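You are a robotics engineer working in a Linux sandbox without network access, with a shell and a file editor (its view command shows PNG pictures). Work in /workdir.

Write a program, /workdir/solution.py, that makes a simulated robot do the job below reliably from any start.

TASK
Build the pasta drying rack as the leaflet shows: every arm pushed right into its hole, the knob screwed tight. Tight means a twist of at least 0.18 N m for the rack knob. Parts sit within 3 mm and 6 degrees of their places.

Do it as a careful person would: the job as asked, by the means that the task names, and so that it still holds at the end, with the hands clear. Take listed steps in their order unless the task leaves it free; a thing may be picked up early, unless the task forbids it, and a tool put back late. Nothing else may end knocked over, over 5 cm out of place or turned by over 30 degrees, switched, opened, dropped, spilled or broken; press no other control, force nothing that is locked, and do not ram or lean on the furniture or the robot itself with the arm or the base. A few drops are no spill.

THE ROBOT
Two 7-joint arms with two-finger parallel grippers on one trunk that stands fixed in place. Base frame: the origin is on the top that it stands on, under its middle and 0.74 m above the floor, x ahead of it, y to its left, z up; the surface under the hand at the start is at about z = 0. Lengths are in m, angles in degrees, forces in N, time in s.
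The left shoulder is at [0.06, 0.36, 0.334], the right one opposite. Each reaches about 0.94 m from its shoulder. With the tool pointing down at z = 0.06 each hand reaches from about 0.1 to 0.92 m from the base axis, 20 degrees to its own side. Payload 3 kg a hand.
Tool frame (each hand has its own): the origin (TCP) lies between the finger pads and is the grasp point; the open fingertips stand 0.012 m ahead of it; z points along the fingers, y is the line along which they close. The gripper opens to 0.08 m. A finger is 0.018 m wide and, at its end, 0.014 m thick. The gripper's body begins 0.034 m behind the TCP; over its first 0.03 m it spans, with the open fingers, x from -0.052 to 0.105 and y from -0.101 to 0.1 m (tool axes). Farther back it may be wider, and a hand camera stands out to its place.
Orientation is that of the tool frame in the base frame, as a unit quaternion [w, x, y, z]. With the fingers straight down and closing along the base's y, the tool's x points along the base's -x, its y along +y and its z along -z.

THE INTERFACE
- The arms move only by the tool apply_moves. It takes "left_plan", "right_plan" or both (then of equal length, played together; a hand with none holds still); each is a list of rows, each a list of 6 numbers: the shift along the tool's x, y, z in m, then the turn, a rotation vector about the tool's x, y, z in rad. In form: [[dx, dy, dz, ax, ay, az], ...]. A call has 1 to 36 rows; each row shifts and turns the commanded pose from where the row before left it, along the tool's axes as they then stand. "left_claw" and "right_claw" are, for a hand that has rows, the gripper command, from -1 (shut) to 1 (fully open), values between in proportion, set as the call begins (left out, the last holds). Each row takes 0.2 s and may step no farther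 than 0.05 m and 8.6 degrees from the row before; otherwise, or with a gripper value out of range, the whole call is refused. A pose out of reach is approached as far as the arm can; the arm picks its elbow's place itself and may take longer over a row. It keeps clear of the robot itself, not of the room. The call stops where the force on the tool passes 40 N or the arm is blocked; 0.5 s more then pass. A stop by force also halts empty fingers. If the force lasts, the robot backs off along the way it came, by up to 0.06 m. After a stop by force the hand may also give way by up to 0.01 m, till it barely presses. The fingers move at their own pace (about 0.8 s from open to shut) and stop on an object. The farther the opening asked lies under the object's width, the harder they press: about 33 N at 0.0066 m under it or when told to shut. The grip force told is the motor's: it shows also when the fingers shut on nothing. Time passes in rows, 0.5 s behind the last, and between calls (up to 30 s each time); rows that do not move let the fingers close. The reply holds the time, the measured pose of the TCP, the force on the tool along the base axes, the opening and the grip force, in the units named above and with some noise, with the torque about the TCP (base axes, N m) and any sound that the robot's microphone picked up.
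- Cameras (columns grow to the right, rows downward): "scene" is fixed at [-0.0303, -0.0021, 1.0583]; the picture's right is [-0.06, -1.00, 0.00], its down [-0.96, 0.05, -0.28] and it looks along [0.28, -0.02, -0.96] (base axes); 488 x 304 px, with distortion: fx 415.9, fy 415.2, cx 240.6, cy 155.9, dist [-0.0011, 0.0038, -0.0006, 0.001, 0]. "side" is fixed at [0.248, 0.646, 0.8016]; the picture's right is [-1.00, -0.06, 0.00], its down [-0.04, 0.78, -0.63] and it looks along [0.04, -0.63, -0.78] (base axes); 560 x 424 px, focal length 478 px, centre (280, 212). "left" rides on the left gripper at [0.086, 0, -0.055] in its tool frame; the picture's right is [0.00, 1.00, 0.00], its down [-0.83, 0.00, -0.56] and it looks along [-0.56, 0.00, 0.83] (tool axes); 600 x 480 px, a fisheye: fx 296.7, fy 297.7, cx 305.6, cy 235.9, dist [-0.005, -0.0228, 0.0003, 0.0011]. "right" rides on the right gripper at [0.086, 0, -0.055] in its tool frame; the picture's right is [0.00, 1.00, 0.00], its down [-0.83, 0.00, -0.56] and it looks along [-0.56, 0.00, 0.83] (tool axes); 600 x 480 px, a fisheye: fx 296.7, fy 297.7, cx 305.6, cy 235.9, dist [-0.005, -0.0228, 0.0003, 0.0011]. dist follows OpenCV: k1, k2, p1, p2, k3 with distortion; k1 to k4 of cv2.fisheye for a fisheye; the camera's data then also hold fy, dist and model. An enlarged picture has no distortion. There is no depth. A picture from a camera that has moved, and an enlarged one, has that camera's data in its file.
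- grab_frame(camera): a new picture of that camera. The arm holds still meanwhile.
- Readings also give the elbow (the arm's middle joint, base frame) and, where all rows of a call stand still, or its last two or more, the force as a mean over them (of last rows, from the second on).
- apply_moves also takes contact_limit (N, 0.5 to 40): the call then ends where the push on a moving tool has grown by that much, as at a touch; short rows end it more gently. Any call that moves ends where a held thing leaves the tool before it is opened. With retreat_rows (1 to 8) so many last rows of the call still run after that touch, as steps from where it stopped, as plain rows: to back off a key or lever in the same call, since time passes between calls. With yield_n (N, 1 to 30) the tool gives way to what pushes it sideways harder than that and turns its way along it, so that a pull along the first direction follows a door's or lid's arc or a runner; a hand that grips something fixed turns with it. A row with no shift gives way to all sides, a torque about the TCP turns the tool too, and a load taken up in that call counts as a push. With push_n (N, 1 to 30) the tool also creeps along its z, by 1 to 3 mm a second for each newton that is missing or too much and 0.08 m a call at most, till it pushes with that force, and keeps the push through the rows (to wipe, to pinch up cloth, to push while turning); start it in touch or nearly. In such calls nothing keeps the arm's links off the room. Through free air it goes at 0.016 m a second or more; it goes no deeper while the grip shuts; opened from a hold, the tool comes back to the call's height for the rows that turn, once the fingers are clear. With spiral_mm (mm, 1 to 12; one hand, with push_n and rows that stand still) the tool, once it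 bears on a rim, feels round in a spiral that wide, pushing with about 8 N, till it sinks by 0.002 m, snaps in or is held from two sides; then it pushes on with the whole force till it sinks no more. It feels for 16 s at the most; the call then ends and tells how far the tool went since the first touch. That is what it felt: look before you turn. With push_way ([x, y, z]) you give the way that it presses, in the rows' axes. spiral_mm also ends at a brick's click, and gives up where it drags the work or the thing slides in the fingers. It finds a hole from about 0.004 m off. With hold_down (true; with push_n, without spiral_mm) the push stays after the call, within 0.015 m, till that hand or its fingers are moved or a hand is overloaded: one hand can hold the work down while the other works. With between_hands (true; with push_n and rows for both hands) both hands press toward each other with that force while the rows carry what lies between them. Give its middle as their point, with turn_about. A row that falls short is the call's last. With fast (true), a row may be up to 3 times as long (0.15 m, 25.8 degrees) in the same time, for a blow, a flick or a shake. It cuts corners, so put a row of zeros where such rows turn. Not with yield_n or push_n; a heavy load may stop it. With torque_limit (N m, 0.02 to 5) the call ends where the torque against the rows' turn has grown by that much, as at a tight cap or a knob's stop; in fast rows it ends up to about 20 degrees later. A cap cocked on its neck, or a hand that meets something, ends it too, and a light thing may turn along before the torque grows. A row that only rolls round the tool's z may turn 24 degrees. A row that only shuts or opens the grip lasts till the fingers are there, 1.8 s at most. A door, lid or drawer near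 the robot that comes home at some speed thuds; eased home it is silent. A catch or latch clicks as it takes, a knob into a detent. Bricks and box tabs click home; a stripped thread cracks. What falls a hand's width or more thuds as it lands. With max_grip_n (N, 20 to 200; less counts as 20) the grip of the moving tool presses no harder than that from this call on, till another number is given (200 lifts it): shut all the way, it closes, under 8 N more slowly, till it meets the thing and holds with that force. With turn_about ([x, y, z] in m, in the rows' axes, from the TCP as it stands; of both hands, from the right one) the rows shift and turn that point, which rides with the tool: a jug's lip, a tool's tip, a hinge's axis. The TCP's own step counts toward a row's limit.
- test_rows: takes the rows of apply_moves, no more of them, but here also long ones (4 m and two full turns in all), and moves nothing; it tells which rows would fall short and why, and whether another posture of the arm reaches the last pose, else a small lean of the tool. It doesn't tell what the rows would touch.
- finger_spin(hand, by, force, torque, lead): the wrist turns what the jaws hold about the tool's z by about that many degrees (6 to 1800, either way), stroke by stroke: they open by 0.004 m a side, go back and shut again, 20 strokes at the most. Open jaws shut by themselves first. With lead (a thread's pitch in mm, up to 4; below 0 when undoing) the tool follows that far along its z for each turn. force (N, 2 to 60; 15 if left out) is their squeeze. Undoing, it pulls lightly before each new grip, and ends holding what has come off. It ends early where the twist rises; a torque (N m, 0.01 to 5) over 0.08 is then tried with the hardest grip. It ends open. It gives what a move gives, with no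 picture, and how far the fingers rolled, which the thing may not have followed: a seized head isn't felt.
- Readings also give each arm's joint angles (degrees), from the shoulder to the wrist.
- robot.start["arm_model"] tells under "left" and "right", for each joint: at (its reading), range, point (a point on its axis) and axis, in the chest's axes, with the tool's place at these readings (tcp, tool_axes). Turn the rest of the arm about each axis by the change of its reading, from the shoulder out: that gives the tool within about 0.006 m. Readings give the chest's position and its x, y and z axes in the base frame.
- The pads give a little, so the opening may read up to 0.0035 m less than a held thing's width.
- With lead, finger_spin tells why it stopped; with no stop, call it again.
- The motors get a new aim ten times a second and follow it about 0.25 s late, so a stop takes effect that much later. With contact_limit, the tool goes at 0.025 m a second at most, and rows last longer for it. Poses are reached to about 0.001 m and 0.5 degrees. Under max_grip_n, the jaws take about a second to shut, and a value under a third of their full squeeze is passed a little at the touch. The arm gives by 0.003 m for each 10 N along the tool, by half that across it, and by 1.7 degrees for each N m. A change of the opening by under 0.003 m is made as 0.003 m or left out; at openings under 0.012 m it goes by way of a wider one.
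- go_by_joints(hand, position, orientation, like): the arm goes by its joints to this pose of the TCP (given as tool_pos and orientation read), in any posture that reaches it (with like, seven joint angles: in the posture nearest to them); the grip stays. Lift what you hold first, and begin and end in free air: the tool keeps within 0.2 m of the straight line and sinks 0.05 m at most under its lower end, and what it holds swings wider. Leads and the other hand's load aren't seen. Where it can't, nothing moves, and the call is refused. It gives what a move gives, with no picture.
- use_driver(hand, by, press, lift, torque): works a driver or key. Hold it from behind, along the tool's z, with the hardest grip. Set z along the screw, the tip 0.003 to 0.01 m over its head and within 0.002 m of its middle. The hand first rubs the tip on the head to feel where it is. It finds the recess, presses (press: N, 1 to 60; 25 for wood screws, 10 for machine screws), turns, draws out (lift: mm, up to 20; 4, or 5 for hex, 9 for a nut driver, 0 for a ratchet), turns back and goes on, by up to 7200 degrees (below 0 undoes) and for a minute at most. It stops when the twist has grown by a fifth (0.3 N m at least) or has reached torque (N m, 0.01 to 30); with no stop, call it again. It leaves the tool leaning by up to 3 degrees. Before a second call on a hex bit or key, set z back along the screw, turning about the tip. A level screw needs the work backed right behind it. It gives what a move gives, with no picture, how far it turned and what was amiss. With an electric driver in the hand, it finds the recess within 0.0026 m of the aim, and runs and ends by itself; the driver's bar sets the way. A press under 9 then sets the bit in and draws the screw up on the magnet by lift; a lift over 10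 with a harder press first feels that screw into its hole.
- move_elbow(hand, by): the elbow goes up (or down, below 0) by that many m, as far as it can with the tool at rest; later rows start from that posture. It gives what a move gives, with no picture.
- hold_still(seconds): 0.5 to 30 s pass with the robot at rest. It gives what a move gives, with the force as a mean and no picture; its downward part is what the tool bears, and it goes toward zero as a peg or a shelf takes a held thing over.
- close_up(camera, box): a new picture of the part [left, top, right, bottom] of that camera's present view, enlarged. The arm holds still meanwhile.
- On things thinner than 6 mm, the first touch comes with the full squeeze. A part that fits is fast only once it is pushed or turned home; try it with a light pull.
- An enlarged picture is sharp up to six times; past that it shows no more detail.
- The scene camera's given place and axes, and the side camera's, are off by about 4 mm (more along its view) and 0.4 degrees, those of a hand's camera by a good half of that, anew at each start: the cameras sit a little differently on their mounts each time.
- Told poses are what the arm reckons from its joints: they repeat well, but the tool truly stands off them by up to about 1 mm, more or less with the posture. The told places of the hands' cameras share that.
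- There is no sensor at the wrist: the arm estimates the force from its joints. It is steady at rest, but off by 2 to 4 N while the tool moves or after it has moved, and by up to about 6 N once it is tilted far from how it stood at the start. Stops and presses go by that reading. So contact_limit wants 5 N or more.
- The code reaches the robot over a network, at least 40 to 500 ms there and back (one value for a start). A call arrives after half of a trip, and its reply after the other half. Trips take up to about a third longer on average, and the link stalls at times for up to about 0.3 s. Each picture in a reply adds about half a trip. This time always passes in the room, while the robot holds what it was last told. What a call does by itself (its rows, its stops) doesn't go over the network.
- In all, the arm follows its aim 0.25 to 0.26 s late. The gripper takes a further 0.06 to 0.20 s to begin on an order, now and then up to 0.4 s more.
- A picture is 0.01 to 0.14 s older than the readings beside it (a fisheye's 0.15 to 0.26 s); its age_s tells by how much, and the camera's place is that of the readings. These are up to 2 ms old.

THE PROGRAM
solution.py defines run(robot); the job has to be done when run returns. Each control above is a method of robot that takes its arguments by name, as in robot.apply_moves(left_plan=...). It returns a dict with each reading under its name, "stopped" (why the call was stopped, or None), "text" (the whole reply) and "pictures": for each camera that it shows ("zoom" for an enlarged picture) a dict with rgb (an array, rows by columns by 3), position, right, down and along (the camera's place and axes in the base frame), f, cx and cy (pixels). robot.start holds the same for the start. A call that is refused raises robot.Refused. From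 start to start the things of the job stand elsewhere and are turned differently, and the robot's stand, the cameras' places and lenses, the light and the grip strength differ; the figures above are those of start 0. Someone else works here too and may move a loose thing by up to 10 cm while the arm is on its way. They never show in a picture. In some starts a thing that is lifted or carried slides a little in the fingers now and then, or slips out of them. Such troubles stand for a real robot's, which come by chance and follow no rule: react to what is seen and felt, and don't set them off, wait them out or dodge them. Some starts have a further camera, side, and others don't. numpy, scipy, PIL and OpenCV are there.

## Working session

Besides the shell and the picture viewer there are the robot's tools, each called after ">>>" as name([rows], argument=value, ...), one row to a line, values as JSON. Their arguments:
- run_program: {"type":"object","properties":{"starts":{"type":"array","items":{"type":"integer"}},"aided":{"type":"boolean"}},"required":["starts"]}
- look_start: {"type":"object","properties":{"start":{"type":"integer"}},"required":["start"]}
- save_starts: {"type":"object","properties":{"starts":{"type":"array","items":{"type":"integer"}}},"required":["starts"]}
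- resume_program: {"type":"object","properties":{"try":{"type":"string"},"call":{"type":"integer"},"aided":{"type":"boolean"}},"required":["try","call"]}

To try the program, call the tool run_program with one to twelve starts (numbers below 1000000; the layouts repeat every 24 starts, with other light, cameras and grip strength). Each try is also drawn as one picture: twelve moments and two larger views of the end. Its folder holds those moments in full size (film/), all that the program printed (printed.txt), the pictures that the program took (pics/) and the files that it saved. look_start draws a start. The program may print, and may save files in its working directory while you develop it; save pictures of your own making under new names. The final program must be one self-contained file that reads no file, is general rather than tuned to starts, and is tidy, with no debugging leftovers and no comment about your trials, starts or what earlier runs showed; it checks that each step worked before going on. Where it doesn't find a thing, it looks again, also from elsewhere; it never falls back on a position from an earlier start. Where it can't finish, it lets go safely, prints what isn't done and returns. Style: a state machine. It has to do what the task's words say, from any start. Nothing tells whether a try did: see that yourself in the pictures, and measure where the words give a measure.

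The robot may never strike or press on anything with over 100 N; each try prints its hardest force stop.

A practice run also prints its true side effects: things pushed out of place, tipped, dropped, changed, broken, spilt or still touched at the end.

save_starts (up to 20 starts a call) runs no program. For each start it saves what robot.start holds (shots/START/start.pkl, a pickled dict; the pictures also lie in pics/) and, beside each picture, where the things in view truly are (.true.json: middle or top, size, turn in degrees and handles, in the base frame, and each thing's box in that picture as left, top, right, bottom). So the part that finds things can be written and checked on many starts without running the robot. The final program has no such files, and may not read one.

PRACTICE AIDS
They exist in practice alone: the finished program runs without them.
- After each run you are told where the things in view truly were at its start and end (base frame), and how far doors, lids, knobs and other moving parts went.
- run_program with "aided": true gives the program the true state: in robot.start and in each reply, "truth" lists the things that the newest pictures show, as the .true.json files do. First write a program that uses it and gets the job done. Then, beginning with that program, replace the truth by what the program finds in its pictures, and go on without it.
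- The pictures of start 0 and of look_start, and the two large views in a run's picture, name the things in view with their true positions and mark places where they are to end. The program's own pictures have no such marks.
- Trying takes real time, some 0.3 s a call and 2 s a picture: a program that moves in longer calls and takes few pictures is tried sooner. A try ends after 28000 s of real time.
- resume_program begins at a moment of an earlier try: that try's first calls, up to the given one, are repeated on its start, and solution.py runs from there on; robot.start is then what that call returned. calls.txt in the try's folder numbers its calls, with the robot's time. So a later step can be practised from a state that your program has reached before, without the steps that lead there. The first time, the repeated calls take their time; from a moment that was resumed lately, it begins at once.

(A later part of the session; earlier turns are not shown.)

```bash
cd /workdir && cat src/90_job.py
```

```text
# ---------------------------------------------------------------- the job


class State(Enum):
    SURVEY = auto()
    FIND_STAND = auto()
    CALIBRATE = auto()
    SEARCH = auto()
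    MOVE_STAND = auto()
    CHOOSE = auto()
    PICK = auto()
    SET_DOWN = auto()
    THREAD = auto()
    INSERT = auto()
    PUSH = auto()
    SCREW = auto()
    TIGHTEN = auto()
    INSPECT = auto()
    RECOVER = auto()
    FINISH = auto()
    END = auto()


class Job:
    """The state machine: each state is the method of its name, which returns the next state."""

    def __init__(self, robot):
        self.body, self.state = Body(robot), State.SURVEY
        self.bench = self.worker = self.gauge = self.chooser = self.errand = self.trouble = self.clue = None
        self.calibrated = self.sited = False
        self.inspected = True
        self.setbacks = Counter()  # by the number of parts that the rack then lacked
        self.pushes = Counter()  # by hole
        self.fallen = set()  # the kinds of part that may lie anyhow

    def run(self):
        while self.state is not State.END:
            try:
                self.state = getattr(self, self.state.name.lower())()
            except (Setback, self.body.robot.Refused) as trouble:
                self.trouble, self.state = trouble, State.RECOVER

    def survey(self):
        """Lifts both hands over the table and sees where its edges, the walls and the leaflet are."""
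        body = self.body
        for hand, side in zip(HANDS, (1, -1)):
            here = body.pose(hand)
            body.glide(hand, here.shifted(max(0, SAFE_HEIGHT - here.p[2]) * UP))
            body.glide(hand, pointing_down((0.38, 0.36 * side, 0.42), 0), settle=2)
        pictures = [body.look(hand) for hand in HANDS]
        self.bench = Bench(Room(pictures))
        for picture in pictures:
            self.bench.note_ground(picture)
        self.worker = Worker(body, self.bench)
        self.gauge, self.chooser = Gauge(self.worker), Chooser(self.worker)
        return State.FIND_STAND

    def find_stand(self):
        """Seeks the stand's base with the cameras as they are, and then from over one place after another."""
        worker, rack = self.worker, self.bench.rack
        rack.pose, self.calibrated = None, False
        overheads = (worker.hand for spot in self.bench.lookouts() if worker.hover(spot))
        for camera in chain(HANDS, ["scene"], overheads):
            rack.pose = self.gauge.spot_stand(camera)
            if rack.pose:
                return State.CHOOSE
        raise StandLost("the stand is not to be seen")

    def calibrate(self):
        """Looks at the stand from three sides with each hand, to correct its camera and to see how the post is turned."""
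        worker, rack, fits = self.worker, self.bench.rack, []
        for hand in HANDS:
            toward = bearing(rack.pose.p - self.body.arms[hand].shoulder)
            for turn in np.radians([-60, 0, 60]):
                views = stand_views(rack, toward + turn + np.radians([0, -20, 20, -40, 40]))
                worker.travel(worker.plan(hand, views, self.bench.solids()))
                fits.append(self.gauge.fit_stand(ROUND_STAND, (0.007, 0.007, 0.005, 0.005, 0.005, 0)))
            self.body.correction[hand] *= mount_error(fits[-3:])
        self.gauge.stand_bearing(fits)
        self.gauge.stand()
        self.calibrated = True
        return State.CHOOSE

    def search(self):
        """Looks over the table, from the clue outward, till no part is missing."""
        bench, clue = self.bench, self.clue
        spots, self.clue = bench.lookouts(), None
        if clue is None:
            clue = bench.rack.pose.p
        else:
            self.look_over(flat(clue))
        spot = clue
        while spots and bench.missing():
            spot = spots.pop(np.argmin([np.linalg.norm(other - clue) + np.linalg.norm(other - spot) / 2 for other in spots]))
            self.look_over(spot)
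        if bench.missing():
            self.fallen.update(bench.missing())
            raise Setback(f"no {bench.missing()[0].name} is to be found")
        return State.CHOOSE

    def look_over(self, spot):
        """Notes the parts and the bare ground round a spot."""
        worker, bench = self.worker, self.bench
        if worker.hover(spot):
            picture = worker.look(spot + ring(0.2, 0, 16)[0])
            picture.blockers += POLE + bench.rack.solids()
            bench.note_ground(picture)
            for part in find_parts(picture, bench.room, USUAL_RESTS):
                bench.note(part)
            for kind in self.fallen.intersection(bench.missing()):
                for part in find_parts(picture, bench.room, [rests for rests in ODD_RESTS if rests[0].rough is kind.rough]):
                    if part.kind is kind:
                        bench.note(part)

    def move_stand(self):
        """Lifts the bare stand by its post to a place near by, if the hands couldn't reach round it where it is."""
        worker, rack = self.worker, self.bench.rack
        site = self.chooser.better_site()
        if site:
            ways = [grasp(Part(POST, rack.pose), end_grip(POST, spin, 0)) for spin in np.arange(4) * np.pi / 2]
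            reach = worker.plan_either(ways, self.bench.solids(bare=True))
            worker.travel(reach, POST.opening)
            worker.take(Part(POST, self.gauge.stand()), reach.way)
            here, hold = worker.tool, reach.way.grip.inverse()
            self.body.glide(worker.hand, here.shifted(0.012 * UP), pace=0.004)
            self.body.glide(worker.hand, (site * hold).shifted(0.012 * UP), pace=0.008)
            self.body.glide(worker.hand, site * hold, pace=0.002, settle=2)
            worker.release()
            rack.pose = Pose(flat(worker.tool.p), site.R)
            worker.exits = [worker.tool.shifted(0.1 * UP)]
            worker.leave()
            self.gauge.stand()
        self.sited = True
        return State.CHOOSE

    def choose(self):
        """Sees to what is not known or not right yet, and then picks the next step of the leaflet."""
        bench, rack = self.bench, self.bench.rack
        for wanted, state in ((rack.pose is None, State.FIND_STAND),
                              (self.worker.held, State.SET_DOWN),
                              (not self.calibrated, State.CALIBRATE),
                              (not self.inspected, State.INSPECT),
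                              (any(self.pushes[hole] < 3 for hole in rack.proud), State.PUSH),
                              (self.clue is not None or bench.missing(), State.SEARCH),
                              (not self.sited, State.MOVE_STAND),
                              (not rack.needs(), State.FINISH if rack.tight else State.TIGHTEN)):
            if wanted:
                return state
        self.errand = self.chooser.next_errand()
        if not self.errand:
            nearest = bench.loose(ARM if rack.open_holes() else STACK[rack.height])[0]
            bench.parts.remove(nearest)
            raise Setback(f"the next {nearest.kind.name} can't be reached", nearest.pose.p)
        return State.PICK

    def pick(self):
        """Looks at the part once more from close by, takes it and lifts it."""
        worker, part, way = self.worker, self.errand.part, self.errand.reach.way
        kind, expected = part.kind, way.goal * way.grip
        worker.travel(self.errand.reach, kind.opening)
        spread = (0.004, 0.003, 0.004, 0.02, 0.03, 0) if kind is ARM else (0.003, 0.003, 0.004, 0.1, 0.1, 0)
        fit = self.gauge.fit(Part(kind, expected), spread, self.gauge.hiding(), kind.rough)
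        part.pose = fit.pose
        distance, angle = expected.gap(fit.pose)
        if fit.quality > 0.45 and (distance > 0.012 or angle > 0.2):
            return State.CHOOSE
        self.bench.parts.remove(part)
        if fit.quality <= 0.45:
            raise Setback(f"the {kind.name} is not where it was", expected.p)
        worker.take(part, way)
        worker.leave(pace=0.015)
        self.gauge.grip()
        return self.errand.then

    def set_down(self):
        """Puts the held part on a bare spot, as nearly upright as its grip allows."""
        worker, kind = self.worker, self.worker.held.kind
        reach = self.chooser.setting_down(worker.hand, worker.held)
        worker.travel(reach)
        goal = reach.way.goal
        worker.exits = reach.way.poses()
        worker.move(goal.shifted(0.018 * UP))
        worker.feel(goal.shifted(-0.012 * UP))
        part = Part(kind, worker.tool * worker.held.pose, 0.0, handy=True)
        worker.release()
        worker.leave()
        if part.tilt < 0.15:
            self.bench.note(part)
        else:
            self.clue = part.pose.p
        return State.CHOOSE

    def over_post(self):
        """Brings the held part just over the stud, and returns its way down."""
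        worker = self.worker
        worker.travel(self.chooser.threading(worker.hand, worker.held.pose))
        self.gauge.stand()
        way = min(threadings(self.bench.rack, self.gauge.grip()), key=lambda way: worker.tool.gap(way.goal)[1])
        worker.exits = way.poses()[::-1]
        worker.aim(worker.exits[0])
        return way

    def thread(self):
        """Lowers a hub or a spacer onto the post, lets it slide to its seat and sees that it is there."""
        worker, rack = self.worker, self.bench.rack
        kind, way = worker.held.kind, self.over_post()
        if not worker.work_in(way.goal):
            raise StandLost(f"the {kind.name} doesn't go onto the post")
        worker.release()
        worker.leave()
        if not self.gauge.on_post(rack.seat(rack.height)):
            raise Mishap(f"the {kind.name} is not on its seat", rack.pose.p)
        rack.height += 1
        return State.CHOOSE

    def insert(self):
        """Brings the held arm before its hole, pushes it in till the rack pushes back, and sees that it stays."""
        worker, gauge, rack, hole = self.worker, self.gauge, self.bench.rack, self.errand.hole
        reach = self.chooser.insertion(worker.hand, hole, [(worker.held.pose, 0)])
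        worker.travel(reach)
        view, above, before = reach.way.leads
        hub = gauge.hub(hole[0])
        seat = rack.arm(hole).shifted((hub.p - rack.arm(hole).p)[2] * UP)
        worker.move((seat * worker.held.pose.inverse()).shifted(above), settle=1)
        for _ in range(3):
            goal = seat * gauge.grip().inverse()
            worker.exits = [goal.shifted(before), goal.shifted(above)]
            worker.aim(goal.shifted(before))
            if self.enter(hole, hub):
                break
            worker.move(goal.shifted(before), pace=0.002)
        else:
            raise Setback("the arm doesn't find its hole")
        worker.press(goal, -seat.z)
        worker.release()
        worker.exits = [goal.shifted(0.04 * UP), goal.shifted(view)]
        worker.leave()
        gauge.hub(hole[0])
        if not gauge.arm(hole):
            raise Mishap("the arm is not in its hole", seat.p)
        return State.CHOOSE

    def enter(self, hole, hub):
        """Puts the held arm's tip into the hole, and tells whether it went in rather than pushed the rack away."""
        worker, rack, level = self.worker, self.bench.rack, hole[0]
        inward, free = -rack.arm(hole).z, worker.force
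        hub = self.gauge.peep(level, hub)
        way = rack.arm(hole, hub)((HOLE_DEPTH - ARM.half) * UP) - (worker.tool * worker.held.pose)(-ARM.half * UP)
        worker.wriggle(way - (way @ inward) * inward, (way @ inward + 0.006) * inward)
        return (free - worker.force) @ inward < 3.5 and (self.gauge.peep(level, hub).p - hub.p) @ inward < 0.0025

    def push(self):
        """Pushes an arm that stands proud of its seat home, with shut fingers on its end."""
        worker, rack = self.worker, self.bench.rack
        hole = min(rack.proud, key=self.pushes.__getitem__)
        self.pushes[hole] += 1
        self.look_at_arms([hole])
        if home := rack.proud.get(hole):
            reach = worker.plan_either(pushings(home), self.bench.solids(leave_out=hole))
            worker.travel(reach, 0.0)
            worker.exits = reach.way.poses()[::-1]
            worker.move(worker.exits[0])
            worker.press(reach.way.goal, -home.z)
            worker.move(worker.exits[0], pace=0.002)
            self.look_at_arms([hole])
        return State.CHOOSE

    def screw(self):
        """Sets the knob on the stud and gives it its first turns."""
        worker = self.worker
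        way = self.over_post()
        worker.feel(way.goal, 6)
        if abs((worker.tool * worker.held.pose).p[2] - KNOB.half - STUD_TOP) > 0.004:
            raise Setback("the knob doesn't meet the stud")
        worker.spin(720)
        self.bench.rack.height += 1
        return State.TIGHTEN

    def tighten(self):
        """Turns the knob till it is down on the hub and has stood the full twist twice."""
        worker, rack, level = self.worker, self.bench.rack, len(STACK) - 1
        reach = worker.plan_either(round_grasps(Part(KNOB, rack.seat(level)), [0]), self.bench.solids(leave_out=level))
        worker.travel(reach, KNOB.opening)
        self.gauge.hub(level - 1)
        worker.exits, stops = reach.way.poses(), 0
        for _ in range(8):
            knob = self.gauge.knob()
            if knob is None:
                rack.height -= 1
                raise Mishap("the knob is not on the stud", rack.pose.p)
            if stops >= 2 and knob.p[2] < rack.seat(level).p[2] + 0.002:
                rack.tight, self.inspected = True, False
                return State.CHOOSE
            worker.aim(Pose(knob.p + KNOB.grip_height * UP, axes(-UP, worker.tool.x)))
            stops = stops + 1 if worker.spin(1800) else 0
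        raise Setback("the knob doesn't get tight")

    def inspect(self):
        """Looks at the rack from all round, and notes what is truly on it."""
        worker, gauge, rack = self.worker, self.gauge, self.bench.rack
        if rack.height < len(STACK) - 1 and not rack.open_holes():
            worker.travel(worker.plan_either(stand_views(rack, np.arange(8) * np.pi / 4), self.bench.solids()))
            gauge.stand()
            if gauge.on_post(rack.seat(rack.height)):
                rack.height += 1
            elif perched := gauge.on_post(rack.pose * Pose((POST_TOP + STACK[rack.height].half) * UP)):
                self.bench.note(Part(STACK[rack.height], perched, handy=True))
        for number in range(4):
            self.look_at_arms([hole for hole in rack.holes(rack.height) if hole[1] == number])
        self.inspected = True
        return State.CHOOSE

    def look_at_arms(self, holes):
        """Sees from above how the arms sit in these holes; one that doesn't show is sought from either side."""
        worker, gauge, rack = self.worker, self.gauge, self.bench.rack
        for aside in (0, 0.6, -0.6):
            if holes:
                worker.travel(worker.plan_either(arm_views(rack, holes, aside), self.bench.solids()), 0.08)
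                gauge.hub(rack.holes(rack.height)[-1][0])
                holes = [hole for hole in holes if not gauge.arm(hole) and hole in rack.filled]
        rack.filled -= set(holes)

    def recover(self):
        """Gets the hand clear after a setback and decides how to go on."""
        if not self.worker:
            return State.FINISH
        worker, rack, trouble = self.worker, self.bench.rack, self.trouble
        stage = len(rack.needs())
        self.setbacks[stage] += 1
        if self.setbacks[stage] > PATIENCE:
            return State.FINISH
        worker.shun()
        worker.leave()
        if getattr(trouble, "clue", None) is not None:
            self.clue = trouble.clue
        if isinstance(trouble, Mishap) and self.errand:
            self.fallen |= set() if worker.held else {self.errand.part.kind}
            self.inspected &= bool(rack.pose) and np.linalg.norm(flat(worker.tool.p - rack.pose.p)) > 0.3
        if isinstance(trouble, StandLost):
            return State.FIND_STAND
        return self.errand.then if worker.held and self.setbacks[stage] % 2 else State.CHOOSE

    def finish(self):
        """Puts down what is still held, takes the hands clear and tells what isn't done."""
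        if self.worker:
            with suppress(Setback, self.body.robot.Refused):
                if self.worker.held:
                    self.set_down()
            with suppress(Setback, self.body.robot.Refused):
                self.worker.stand_back()
        faults = self.bench.rack.faults() if self.bench else ["nothing is built"]
        print(f"Not done: {'; '.join(faults)} ({self.trouble})." if faults else "The rack is built.")
        return State.END


def run(robot):
    Job(robot).run()
```

```bash
cd /workdir && cat src/70_choose.py src/65_gauge.py
```

```text
# ---------------------------------------------------------------- choosing what to do

LEANS = np.radians([0, -20, 20, -35, -50])


class Errand:
    """A part to take by this reach, the state that puts it away, and the hole that it is for, if any."""

    def __init__(self, part, reach, then, score, hole=None):
        self.part, self.reach, self.then, self.score, self.hole = part, reach, then, score, hole


def worth(option):
    return option.score if option else -2.0


def easiest(planner):
    """The score of the hand that has it easier, or of the first that has it easy."""
    left = worth(planner(HANDS[0]))
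    return left if left > 0.3 else max(left, worth(planner(HANDS[1])))


def scattered(spots, merit, spacing, count):
    """The best of the spots that lie so far apart."""
    chosen = []
    for spot in spots[np.argsort(-merit)]:
        if len(chosen) < count and all(np.linalg.norm(spot - other) > spacing for other in chosen):
            chosen.append(spot)
    return chosen


class Chooser:
    """Works out which hand does what, and what has to be moved first so that every step can be reached."""

    def __init__(self, worker):
        self.worker, self.bench = worker, worker.bench

    def insertion(self, hand, hole, grips=ARM_GRIPS, rack=None):
        rack = rack or self.bench.rack
        return self.worker.plan(hand, insertions(rack, hole, grips), self.bench.solids(rack, hole[0]))

    def threading(self, hand, grip, rack=None):
        rack = rack or self.bench.rack
        return self.worker.plan(hand, threadings(rack, grip), self.bench.solids(rack, bare=True))

    def hardest_hole(self, pose, floor=-np.inf):
        """How easy the hardest of all holes would be to fill with the stand at this pose; below the floor, any will do."""
        score, shoulders = np.inf, [self.worker.body.arms[hand].shoulder for hand in HANDS]
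        outward = {hole: Rack(pose).arm(hole).p for hole in Rack(pose).holes()}
        for hole in sorted(outward, key=lambda hole: np.linalg.norm(outward[hole] - shoulders, axis=1).min()):
            rack = Rack(pose, hole[0] + 1, set(Rack(pose).holes(hole[0] + 1)) - {hole})
            score = min(score, easiest(lambda hand: self.insertion(hand, hole, rack=rack)))
            if score < floor:
                break
        return score

    def better_site(self):
        """A pose near by for the bare stand, if there is too little room round it where it is."""
        bench, here = self.bench, self.bench.rack.pose
        score, site = self.hardest_hole(here), None
        fixed = sum((arm.foot for arm in self.worker.body.arms.values()), bench.room.solids)
        spots = bench.free_spots(BASE_RADIUS + 0.006, bench.rack.solids())
        passing = bench.clutter().distance(np.linspace(here.p, spots, 8)[1:] + BASE_HEIGHT * UP).min(0)
        spots = spots[(np.linalg.norm(spots - here.p, axis=1) > 0.02) & (passing > BASE_RADIUS + 0.002)]
        merit = 3 * np.minimum(fixed.distance(spots + 0.3 * UP), 0.26) - np.linalg.norm(spots - here.p, axis=1)
        for spot in scattered(spots, merit, 0.03, 12):
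            if score > 0:
                break
            there = self.hardest_hole(Pose(spot, here.R), score + 0.15)
            if there > score + 0.15:
                score, site = there, Pose(spot, here.R)
        return site

    def stacking(self, part, rack):
        """The errand that puts a part on the post of this rack."""
        errands = []
        for hand in HANDS:
            take = self.worker.plan(hand, round_grasps(part, LEANS[:1 if part.kind is KNOB else 3]), self.bench.solids(rack, part))
            put = take and self.threading(hand, take.way.grip, rack)
            if put:
                then = State.SCREW if part.kind is KNOB else State.THREAD
                errands.append(Errand(part, take, then, take.score + min(put.score - 0.5, 0)))
        return best(errands)

    def next_errand(self):
        """The next step of the leaflet, or a part that has to be moved first."""
        rack = self.bench.rack
        if errand := self.clearing():
            return errand
        if rack.open_holes():
            return self.arming()
        part = self.bench.loose(STACK[rack.height])[0]
        return self.stacking(part, rack) or self.shifting(part)

    def clearing(self):
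        """The errand that moves a part from where it could hardly be taken when its turn comes, if there is one."""
        rack = self.bench.rack
        for level in range(rack.height, len(STACK)):
            kind = STACK[level]
            part = self.bench.loose(kind)[STACK[rack.height:level].count(kind)]
            if part.tilt > UPRIGHT:
                return self.turning(part)
            later = 1 if part.handy else worth(self.stacking(part, rack.before(level)))
            if later < 0.25 and worth(now := self.shifting(part)) > later + 0.3:
                return now
            part.handy = later > -1
        return None

    def shifting(self, part):
        """The errand that takes a part, by whatever grip will do, to where it can be taken properly."""
        ways = arm_grasps(part, AWKWARD_ARM_GRIPS) if part.kind is ARM else round_grasps(part, LEANS)
        take = self.worker.plan_either(ways, self.bench.solids(leave_out=part))
        return take and Errand(part, take, State.SET_DOWN, take.score)

    def turning(self, part):
        """The errand that turns a fallen part by a quarter, from its head onto its side or from there onto its foot."""
        errands, solids = [], self.bench.solids(leave_out=part)
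        for lean in np.radians([40, 50, 60, 70] if part.tilt < np.pi - UPRIGHT else [130, 140, 150]):
            for sign in (-1, 1):
                take = self.worker.plan_either(turning_grasps(part, sign * lean), solids)
                put = take and self.setting_down(take.hand, Part(part.kind, take.way.grip))
                if put:
                    errands.append(Errand(part, take, State.SET_DOWN, take.score + put.score))
        return best(errands)

    def setting_down(self, hand, held):
        """The reach that puts a held part on a bare spot where it is easily taken, even beside the finished rack."""
        bench, rack, kind = self.bench, self.bench.rack.before(len(STACK) - 1), held.kind
        spots = bench.free_spots(max(kind.radius, kind.half) + 0.014)
        solids = sum((arm.foot for arm in self.worker.body.arms.values()), bench.solids(rack))
        span = np.linalg.norm(spots - flat(self.worker.body.arms[hand].shoulder), axis=1)
        merit = 3 * np.minimum(solids.distance(spots + 0.17 * UP), 0.14) - np.abs(span - 0.45) / 3
        reach = None
        for spot in spots[np.argsort(-merit)[:40:5]]:
            reach = best([reach, self.worker.plan(hand, settings(held, spot), bench.solids(rack))])
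            if worth(reach) > 0.2:
                break
        return reach

    def taking(self, hand, part, grips=ARM_GRIPS, rack=None):
        return self.worker.plan(hand, arm_grasps(part, grips), self.bench.solids(rack, part))

    def access(self, part, rack):
        """How easily a loose arm could be taken beside this rack."""
        return easiest(lambda hand: self.taking(hand, part, rack=rack))

    def arming(self):
        """The errand that gets an arm toward an open hole; those that the rack would come to overhang go first."""
        rack, arms = self.bench.rack, self.bench.loose(ARM)
        puts = {(hand, hole): self.insertion(hand, hole) for hand in HANDS for hole in rack.open_holes()}
        if not any(puts.values()):
            return None
        for part in arms:
            part.handy = part.handy or self.access(part, rack.before(len(STACK) - 1)) > 0.1
        urgent = [part for part in arms if not part.handy]
        for parts, spared in ((urgent, urgent), (arms, [])):
            if errand := self.fitting(parts, puts, spared) or next(filter(None, map(self.shifting, parts)), None):
                return errand
        return None

    def fitting(self, parts, puts, spared):
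        """The errand that puts one of these arms, rather an early one, into a hole that leaves the spared ones in reach."""
        rack, found = self.bench.rack, None
        blocks = {hole: {part for part in spared if self.access(part, Rack(rack.pose, rack.height, rack.filled | {hole})) < -0.3}
                  for hole in rack.open_holes()}
        for rank, part in enumerate(parts):
            holes = [hole for hole in blocks if blocks[hole] <= {part}]
            for hand in HANDS if holes else ():
                hole = max(holes, key=lambda hole: min(worth(puts[hand, hole]), 0.4) - worth(puts[other_hand(hand), hole]) / 3)
                put = puts[hand, hole]
                take = put and self.taking(hand, part, [(put.way.grip, 0)])
                if put and worth(take) < 0.2:
                    take = self.taking(hand, part)
                    put = take and self.insertion(hand, hole, [(take.way.grip, 0)])
                if take and put:
                    score = min(take.score, put.score) + (take.score + put.score) / 4 - 0.1 * rank
                    found = best([found, Errand(part, take, State.INSERT, score, hole)])
            if worth(found) > 0.35 - 0.1 * rank:
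                break
        return found
# ---------------------------------------------------------------- measuring


class Gauge:
    """Measures things with the camera of the hand that is at work, and keeps what is known of the rack up to date."""

    def __init__(self, worker):
        self.worker, self.rack = worker, worker.bench.rack

    def hiding(self, leave_out=None, bare=False):
        """The rack and the held part, as they may block the view."""
        solids, held = self.rack.solids(bare, leave_out), self.worker.held
        return solids + Part(held.kind, self.worker.tool * held.pose).solids() if held else solids

    def fit(self, part, spread, others, shape=None):
        """Fits a part that is about where it is thought to be; the spread is along its own axes."""
        picture = self.worker.look(part.extent(0.004 + 2 * max(spread[:3])))
        return Fit([picture], shape or part.kind.shape, part.pose, spread, part.pose.R, others).search()

    def grip(self):
        """Sees how the held part sits in the fingers, which leave it free only to slide and to swivel between them."""
        held, tool = self.worker.held, self.worker.tool
        kind, part = held.kind, Part(held.kind, tool * held.pose)
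        picture, fits = self.worker.look(part.extent(0.008)), []
        for scale in (1, 4):
            spread = np.array([0.002 * scale, 0.0006, 0.002 * scale, 0.01, 0.05 * scale, 0.01])
            fits.append(Fit([picture], kind.rough, part.pose, spread, tool.R).search())
            if fits[-1].quality > 0.6:
                break
        fit = max(fits, key=lambda fit: fit.quality)
        if fit.quality < 0.42:
            raise Setback(f"the {kind.name} can't be made out in the fingers")
        if kind in HUBS and part.tilt < UPRIGHT:
            pose = spun(fit.pose, best_spin([fit], kind.shape))
            fit = Fit([picture], kind.shape, pose, (0.0005, 0.0005, 0.0005, 0.01, 0.01, 0.04), pose.R).refine()
        held.pose = tool.inverse() * fit.pose
        return held.pose

    def spot_stand(self, camera):
        """Where the stand is, roughly, if this camera shows it."""
        body = self.worker.body
        for _, guess in Overhead(body.look(camera), self.worker.bench.room, 0.003).guesses(ROUND_STAND, [Pose()], 2):
            picture, built = body.look(camera, Rack(guess).extent()), Rack(guess, self.rack.height)
            fit = Fit([picture], ROUND_STAND, guess, (0.006, 0.006, 0.004, 0.003, 0.003, 0), others=built.solids(True)).search()
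            if fit.quality > 0.5:
                return Pose(flat(fit.pose.p), rot(self.rack.bearing * UP))
        return None

    def fit_stand(self, shape, spread):
        """Fits the stand to a picture of the whole of it and one of its stud."""
        rack, look = self.rack, self.worker.look
        pictures = [look(rack.extent()), look(ball(rack.pose((POST_TOP - 0.008) * UP), 0.028))]
        fit = Fit(pictures, shape, rack.pose, spread, others=self.hiding(bare=True)).search()
        if fit.quality < 0.5:
            raise StandLost("the stand is not where it was")
        return fit

    def stand(self):
        """Sees where the stand is, to a fraction of a millimetre."""
        pose = self.fit_stand(STAND, (0.003, 0.003, 0.0005, 0.001, 0.001, 0)).pose
        self.rack.pose = Pose(pose.p, axes(UP, pose.x)).shifted(POST_TOP * flat(pose.z))
        return self.rack.pose

    def stand_bearing(self, fits):
        """Finds how the stand is turned, by its post while that shows and else by its top hub."""
        rack, shape = self.rack, STAND
        if RED in STACK[:rack.height]:
            level, shape = STACK.index(RED), RED.shape
            seats = [Rack(fit.pose).seat(level) for fit in fits]
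            fits = [Fit(fit.pictures, RED.rough, seat, (0.001, 0.001, 0.001, 0.02, 0.02, 0), others=self.hiding(level)).search()
                    for fit, seat in zip(fits, seats)]
        rack.bearing += wrap(square_bearing(fits, shape) - rack.bearing, np.pi / 2)
        rack.pose = spun(rack.pose, rack.bearing)

    def on_post(self, pose):
        """Where the next part of the stack is, if it is on the post at about this pose."""
        kind = STACK[self.rack.height]
        fit = self.fit(Part(kind, pose), (0.001, 0.001, 0.002, 0.02, 0.02, 0), self.hiding(), kind.rough)
        return fit.pose if fit.quality > 0.5 and abs(fit.pose.p[2] - pose.p[2]) < 0.003 else None

    def hub(self, level):
        """Sees where a hub on the post is, and with it the rack, which a push may have shifted."""
        seat = self.rack.seat(level)
        fit = self.fit(Part(STACK[level], seat), (0.002, 0.002, 0.0007, 0.02, 0.02, 0.04), self.hiding(level))
        if fit.quality < 0.45:
            raise StandLost("the rack is not where it was")
        self.rack.pose = self.rack.pose.shifted(flat(fit.pose.p - seat.p))
        return fit.pose

    def peep(self, level, hub):
        """Sees a hub through the gap between the fingers; where too little of it shows, it is taken to have stayed."""
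        fit = self.fit(Part(STACK[level], hub), (0.003, 0.003, 0.0004, 0.003, 0.003, 0.03), self.hiding(level))
        return fit.pose if fit.quality > 0.5 and fit.seen > 0.12 else hub

    def arm(self, hole):
        """Tells whether a hole has an arm in it; if so, notes that, and whether it stands proud of its seat."""
        rack, seat = self.rack, self.rack.arm(hole)
        picture = self.worker.look(Part(ARM, seat).extent(0.02))
        rack.proud.pop(hole, None)
        tip = (seat * Pose(-ARM.half * UP)).turned(-DROOP * seat.y)
        for out in (0.001, 0.009):
            fit = Fit([picture], ARM_FROM_TIP, tip.shifted(out * tip.z), (0.001, 0.001, 0.004, 0.04, 0.025, 0),
                      tip.R, self.hiding(hole)).search()
            if fit.quality > 0.5 and fit.seen > 0.5:
                play = out + fit.offset()[2]
                rack.filled.add(hole)
                if play > MOST_PLAY:
                    rack.proud[hole] = fit.pose * Pose((ARM.half - play) * UP)
                return True
        return False

    def knob(self):
        """Where the knob is on the stud, if it is there."""
        level = STACK.index(KNOB)
        guess = self.rack.seat(level).shifted(0.003 * UP)
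        fit = self.fit(Part(KNOB, guess), (0.0007, 0.0007, 0.004, 0.02, 0.02, 0), self.hiding(level))
        return fit.pose if fit.quality > 0.45 else None
```

```bash
cd /workdir && cat src/60_worker.py src/54_bench.py src/50_body.py
```

```text
# ---------------------------------------------------------------- moving

PARKED = np.radians([-22, -72, 0, 144, 0, 110, -22])
HEADROOM = Obstacles(planes=[(UP, 0.05)])


class Worker:
    """Moves one hand at a time among the things on the bench."""

    def __init__(self, body, bench):
        self.body, self.bench = body, bench
        self.rng = np.random.default_rng(0)
        self.hand = HANDS[0]
        self.held = None  # the part in that hand, with its pose in the tool frame
        self.exits = []  # the poses that lead from a tight place back to free air
        self.reach, self.snags = None, []  # the last reach, and those that ended in a setback

    @property
    def tool(self):
        return self.body.pose(self.hand)

    @property
    def force(self):
        return self.body.force(self.hand)

    def other_arm(self, hand, parked):
        other = other_hand(hand)
        centres, radii = self.body.arms[other].spheres(PARKED if parked else self.body.joints(other), finger_spheres(0.08))
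        near = slice(None) if not parked else radii > 0.03
        return Obstacles(rods=[(c, c, r) for c, r in zip(centres[0, near], radii[near])])

    def plan(self, hand, ways, solids):
        """The best of the ways for a hand; those that have failed before count as hard."""
        posture = self.body.joints(hand) if hand == self.hand else PARKED
        snags = [snag.way.goal for snag in self.snags if snag.hand == hand]
        costs = [way.cost + 0.6 * sum(np.dot(way.goal.gap(snag), (100, 3)) < 1 for snag in snags) for way in ways]
        space = Space(self.body.arms[hand], solids, self.other_arm(hand, True))
        return ways and plan(hand, space, ways, costs, self.rng, posture)

    def plan_either(self, ways, solids):
        """Plans for the hand that is at work, and for the other as well if that one is free to rest and has it hard."""
        reach = self.plan(self.hand, ways, solids)
        if self.held or (reach and reach.score > 0.5):
            return reach
        return best([reach, self.plan(other_hand(self.hand), ways, solids)])

    def shun(self):
        self.snags += filter(None, [self.reach])
        self.reach = None

    def travel(self, reach, opening=None):
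        """Takes the hand to the beginning of its way, with the other arm parked."""
        if not reach:
            raise Setback("out of reach")
        self.leave()
        self.reach = reach
        self.park(other_hand(reach.hand))
        self.hand = reach.hand
        beginning = (reach.way.poses() + [reach.way.goal])[0]
        self._route(self.hand, reach.posture, beginning)
        self.move(beginning, settle=2, opening=opening)

    def hover(self, spot):
        """Takes a camera over a spot of the table, and tells whether that could be done."""
        bench = self.bench
        standing = sum((arm.foot for arm in self.body.arms.values()), POLE + bench.rack.solids())
        near_table = bench.room.holds(spot + ring(0.08, 0, 8)[0]).any()
        reach = near_table and self.plan_either(overlooks(spot, standing, self.rng), bench.solids())
        if reach:
            self.travel(reach)
        return bool(reach)

    def leave(self, **options):
        """Goes back to free air."""
        exits, self.exits = self.exits, []
        for pose in exits:
            self.body.glide(self.hand, pose, settle=2 * (pose is exits[-1]), **options)
        self.check()

    def park(self, hand):
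        if np.abs(self.body.joints(hand) - PARKED).max() > 0.2:
            self._route(hand, PARKED, self.body.arms[hand].forward(PARKED))

    def stand_back(self):
        self.leave()
        self.park(other_hand(self.hand))
        self.park(self.hand)

    def _route(self, hand, goal, pose):
        arm, here = self.body.arms[hand], self.body.joints(hand)
        riding = finger_spheres(self.body.opening(hand))
        if self.held and hand == self.hand:
            riding = np.vstack([riding, self.held.spheres()])
        space = Space(arm, self.bench.solids() + HEADROOM, self.other_arm(hand, False), riding)
        route = next(filter(None, (space.route(here, goal, self.rng, gap) for gap in (0.02, 0.01, LEAST_GAP))), None)
        if route is None:
            raise Setback("no free path")
        for corner in route:
            count = int(np.abs((corner - here) / [1, 1, 1, 1, 1.5, 1.5, 2.6]).max()) + 1
            for q in np.linspace(here, corner, count + 1)[1:]:
                self._swing(hand, here, q, pose if np.allclose(q, goal) else arm.forward(q))
                here = q

    def _swing(self, hand, start, end, pose, halvings=2):
        """Goes by the joints; what the robot refuses is tried in halves, and at last in a straight line."""
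        try:
            self.check(self.body.swing(hand, end, pose))
        except self.body.robot.Refused:
            if not halvings:
                return self.check(self.body.glide(hand, pose))
            middle = (start + end) / 2
            self._swing(hand, start, middle, self.body.arms[hand].forward(middle), halvings - 1)
            self._swing(hand, middle, end, pose, halvings - 1)

    def check(self, stopped=None):
        """Raises if the held part is gone or the move was stopped."""
        if self.held and not self.grips(self.held.kind):
            name, self.held = self.held.kind.name, None
            raise Mishap(f"the {name} slipped out", self.tool.p)
        if stopped:
            raise Mishap(stopped)

    def grips(self, kind):
        return -0.0055 < self.body.opening(self.hand) - 2 * kind.radius < 0.003

    def move(self, pose, **options):
        """Goes straight through free air."""
        for _ in range(2):
            self.check(self.body.glide(self.hand, pose, **options))
            distance, angle = self.tool.gap(pose)
            if distance < 0.003 and angle < 0.04:
                return
        raise Setback("the arm fell short")

    def aim(self, pose):
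        """Goes to a pose as exactly as the arm can."""
        self.move(pose, settle=1)
        if self.tool.gap(pose)[0] > 0.0005:
            self.move(pose, settle=1)

    def feel(self, pose, limit=7):
        """Goes slowly toward a pose till it touches something, and tells how much of the way is left."""
        way = unit(pose.p - self.tool.p)
        self.body.glide(self.hand, pose, pace=0.005, contact_limit=limit)
        self.check()
        return float((pose.p - self.tool.p) @ way)

    def grope(self, way):
        """Presses lightly along the way and circles ever wider; tells whether the held part dropped in."""
        start, across = self.tool.p, axes(way, self.tool.y)
        self.body.nudge(self.hand, [0.0025 * way])
        for radius in (0.001, 0.0015, 0.002, 0.0025):
            circle = ring(radius, 0, 12)[0] @ across.T
            self.check(self.body.nudge(self.hand, [*circle, circle[0], np.zeros(3)]))
            if (self.tool.p - start) @ way > 0.0015:
                return True
        self.body.nudge(self.hand, [-0.0025 * way])
        return False

    def work_in(self, goal):
        """Feels its way to a pose, past the rims that the held part catches on; tells whether it got there."""
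        way = unit(goal.p - self.tool.p)
        for _ in range(4):
            if self.feel(goal) < 0.0025:
                return True
            if not self.grope(way):
                return False
            goal = self.tool.shifted(((goal.p - self.tool.p) @ way) * way)
        return False

    def wriggle(self, aside, ahead):
        """Steps aside and goes ahead in a narrow helix, so that a tip that grazes a rim slips past it."""
        circles = np.tile(ring(0.0006, 0, 7)[0], (2, 1)) @ axes(ahead, self.tool.y).T
        helix = circles + np.linspace(0, 1, len(circles))[:, None] * ahead
        self.check(self.body.nudge(self.hand, aside + np.array([np.zeros(3), *helix, ahead, ahead])))

    def press(self, goal, way):
        """Goes slowly to a pose, and on along the way in tiny steps till something pushes back."""
        free = self.force
        self.move(goal.shifted(-0.0005 * way), pace=0.003, settle=2)
        for _ in range(5):
            if (free - self.force) @ way > 3.5:
                break
            self.check(self.body.nudge(self.hand, [0.0007 * way] * 2))

    def take(self, part, way):
        """Goes down round a part with the grip of this way, and shuts the fingers on it."""
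        kind, goal = part.kind, part.pose * way.grip.inverse()
        self.exits = [goal.shifted(way.leads[0])]
        self.move(goal.shifted(-0.035 * goal.z))
        if all(self.feel(goal) > 0.0035 for _ in range(2)):
            raise Setback(f"the hand met something at the {kind.name}", part.pose.p)
        self.body.jaws(self.hand, 0.0)
        if not self.grips(kind):
            self.body.jaws(self.hand, kind.opening)
            raise Setback(f"the fingers missed the {kind.name}", part.pose.p)
        self.held = Part(kind, self.tool.inverse() * part.pose)

    def release(self):
        self.body.jaws(self.hand, self.held.kind.opening)
        self.held = None

    def spin(self, degrees):
        """Screws the knob on by so much, ending with open fingers; tells whether it stood the full twist."""
        stopped = self.body.spin(self.hand, degrees)
        self.held, self.exits = None, [self.tool.shifted(0.07 * UP)]
        return "torque asked for" in (stopped or "")

    def look(self, points=None):
        return self.body.look(self.hand, points)
# ---------------------------------------------------------------- what is on the table


class Bench:
    """What is known of the table: the room, the rack, the loose parts, and where the ground is bare."""

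    PITCH = 0.004

    def __init__(self, room):
        self.room, self.rack, self.parts = room, Rack(None), []
        self.grid = level_grid((0.08, room.right), (room.front, room.left), self.PITCH, 0.004)
        self.bare = np.zeros(self.grid.shape[:2], bool)

    def solids(self, rack=None, leave_out=None, bare=False):
        """Everything in the way, but for one loose part or one place on the rack."""
        return self.room.solids + (rack or self.rack).solids(bare, leave_out) + self.clutter(leave_out)

    def clutter(self, leave_out=None):
        return sum((part.solids() for part in self.parts if part is not leave_out), Obstacles())

    def loose(self, kind):
        """The loose parts of a kind, the nearest to the rack first."""
        parts = [part for part in self.parts if part.kind is kind]
        return sorted(parts, key=lambda part: np.linalg.norm(part.pose.p - self.rack.pose.p))

    def missing(self):
        """The kinds of part of which fewer are known than the rack still needs."""
        return [kind for kind, count in Counter(self.rack.needs()).items() if len(self.loose(kind)) < count]

    def note(self, part):
        """Takes a found part in, unless a better one is known at its place."""
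        rivals = [other for other in self.parts if part.overlaps(other)]
        if all(other.quality < part.quality for other in rivals):
            self.parts = [other for other in self.parts if other not in rivals] + [part]

    def note_ground(self, picture):
        """Marks where the picture shows an even colour, and so neither a thing nor the edge of a mat."""
        seen = picture.shows(self.grid.reshape(-1, 3)).reshape(self.bare.shape)
        seen = cv2.erode(seen.astype(np.uint8), np.ones((5, 5))) > 0
        tone = warmth(sample(smooth(picture.rgb.astype(np.float32), 2), picture.project(self.grid)))
        even = cv2.morphologyEx(tone, cv2.MORPH_GRADIENT, np.ones((3, 3))) < 0.2
        self.bare[seen] = even[seen]

    def free_spots(self, radius, vacated=None):
        """Places with bare ground this far round them; the ground under a thing that will be moved counts as bare."""
        free = self.bare & self.room.holds(self.grid)
        for part in self.parts:
            free &= part.solids().distance(self.grid * (1, 1, 0) + part.pose.p[2] * UP) > 0.005
        if vacated is not None:
            free |= vacated.distance(self.grid) < 0.012
        room = cv2.distanceTransform(np.pad(free, 1).astype(np.uint8), cv2.DIST_L2, 5)[1:-1, 1:-1] * self.PITCH
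        return self.grid[::4, ::4][room[::4, ::4] > radius] * (1, 1, 0)

    def lookouts(self):
        """Places over which to look, so that all the table is seen."""
        spots = level_grid((0.1, self.room.right + 0.15), (self.room.front - 0.1, self.room.left), 0.19, 0.02)
        return list(spots.reshape(-1, 3))
# ---------------------------------------------------------------- the robot


class Setback(Exception):
    """A step did not work; the state machine looks again, near the clue if there is one, and retries."""

    def __init__(self, why, clue=None):
        super().__init__(why)
        self.clue = clue


class Mishap(Setback):
    """A setback in which a part may have fallen or the rack may have been knocked."""


class StandLost(Mishap):
    """The stand has to be found anew."""


class Body:
    """The robot's controls in terms of poses."""

    def __init__(self, robot):
        self.robot, self.reading = robot, robot.start
        chest = Pose(robot.start["chest position"], np.array(robot.start["chest axes"]).T)
        self.arms = {hand: ArmModel(robot.start["arm_model"][hand], chest) for hand in HANDS}
        self.lens = {name: Picture(data) for name, data in robot.start["pictures"].items()}
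        self.mount = {hand: self.pose(hand).inverse() * self.lens[hand].told for hand in HANDS}
        self.correction = {name: Pose() for name in self.lens}

    def pose(self, hand):
        w, x, y, z = self.reading[hand + "_orientation"]
        return Pose(self.reading[hand + "_tool_pos"], Rotation.from_quat([x, y, z, w]).as_matrix())

    def joints(self, hand):
        return np.radians(self.reading[hand + "_joint angles"])

    def opening(self, hand):
        return self.reading[hand + "_width"]

    def force(self, hand):
        return np.array(self.reading[hand + "_force"])

    def swing(self, hand, q, pose):
        """Goes by the joints to a pose, in the posture nearest to q."""
        x, y, z, w = Rotation.from_matrix(pose.R).as_quat()
        self.reading = self.robot.go_by_joints(hand=hand, position=pose.p.tolist(), like=np.degrees(q).tolist(),
                                               orientation=[float(v) for v in (w, x, y, z)])
        return self.reading["stopped"]

    def glide(self, hand, goal, pace=0.035, opening=None, settle=0, **options):
        """Goes straight to a pose, at most pace in a row, and tells why it was stopped, if it was."""
        here = self.pose(hand)
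        distance, angle = here.gap(goal)
        count = int(max(distance / pace, angle / 0.13)) + 1
        poses = [here.toward(goal, k / count) for k in range(count + 1)]
        steps = [a.inverse() * b for a, b in zip(poses, poses[1:])]
        rows = [[*step.p.tolist(), *rotvec(step.R).tolist()] for step in steps] + [[0.0] * 6] * settle
        if opening is not None:
            options[hand + "_claw"] = opening / 0.04 - 1
        for first in range(0, len(rows), 36):
            self.reading = self.robot.apply_moves(**{hand + "_plan": rows[first:first + 36]}, **options)
            if self.reading["stopped"]:
                break
        return self.reading["stopped"]

    def nudge(self, hand, offsets):
        """Passes small offsets from where the tool is told to be, so that a push that it has is kept."""
        steps = np.diff([np.zeros(3), *offsets], axis=0) @ self.pose(hand).R
        self.reading = self.robot.apply_moves(**{hand + "_plan": [[*step.tolist(), 0, 0, 0] for step in steps]})
        return self.reading["stopped"]

    def jaws(self, hand, opening, **options):
        """Sets the opening, with the arm at rest."""
        self.reading = self.robot.apply_moves(**{hand + "_plan": [[0.0] * 6], hand + "_claw": opening / 0.04 - 1}, **options)

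    def spin(self, hand, degrees):
        """Screws on what is between the fingers, and tells why it stopped early, if it did."""
        self.reading = self.robot.finger_spin(hand=hand, by=degrees, force=20, torque=KNOB_TORQUE, lead=1000 * STUD_PITCH)
        return self.reading["stopped"]

    def camera(self, name, tool=None):
        """A camera's frame; for a hand's camera, with the tool as it stands or at the given pose."""
        told = (tool or self.pose(name)) * self.mount[name] if name in HANDS else self.lens[name].told
        return told * self.correction[name]

    def look(self, name, points=None):
        """A picture from a camera, enlarged round the points if any are given."""
        lens = self.lens[name]
        if points is None and name in HANDS:
            return Picture(self.robot.grab_frame(camera=name)["pictures"][name], self.correction[name], self.solids(name))
        low, high = np.zeros(2), lens.size
        if points is not None:
            pixels = lens.project(points, self.camera(name))
            half = np.clip(np.ptp(pixels, axis=0).max() / 2, 50, lens.size.min() / 2)
            middle = np.clip((pixels.min(0) + pixels.max(0)) / 2, half, lens.size - half)
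            low, high = middle - half, middle + half
        reply = self.robot.close_up(camera=name, box=[int(v) for v in (*low, *high)])
        return Picture(reply["pictures"]["zoom"], self.correction[name], self.solids(name))

    def solids(self, camera=None):
        """The robot's own parts, as they may block the view of this camera."""
        balls, boxes = [], []
        for hand in HANDS:
            tool, arm = self.pose(hand), self.arms[hand]
            centres, radii = arm.spheres(self.joints(hand), finger_spheres(self.opening(hand)))
            keep = np.ones(len(radii), bool)
            if hand == camera:
                keep[len(arm.link):len(arm.link) + len(arm.hand)] = False
                boxes.append((tool * Pose((0, 0, -0.07)), np.array([0.0235, 0.102, 0.0335])))
            balls += [(c, c, r) for c, r in zip(centres[0, keep], radii[keep])]
        return Obstacles(rods=balls, boxes=boxes)
```

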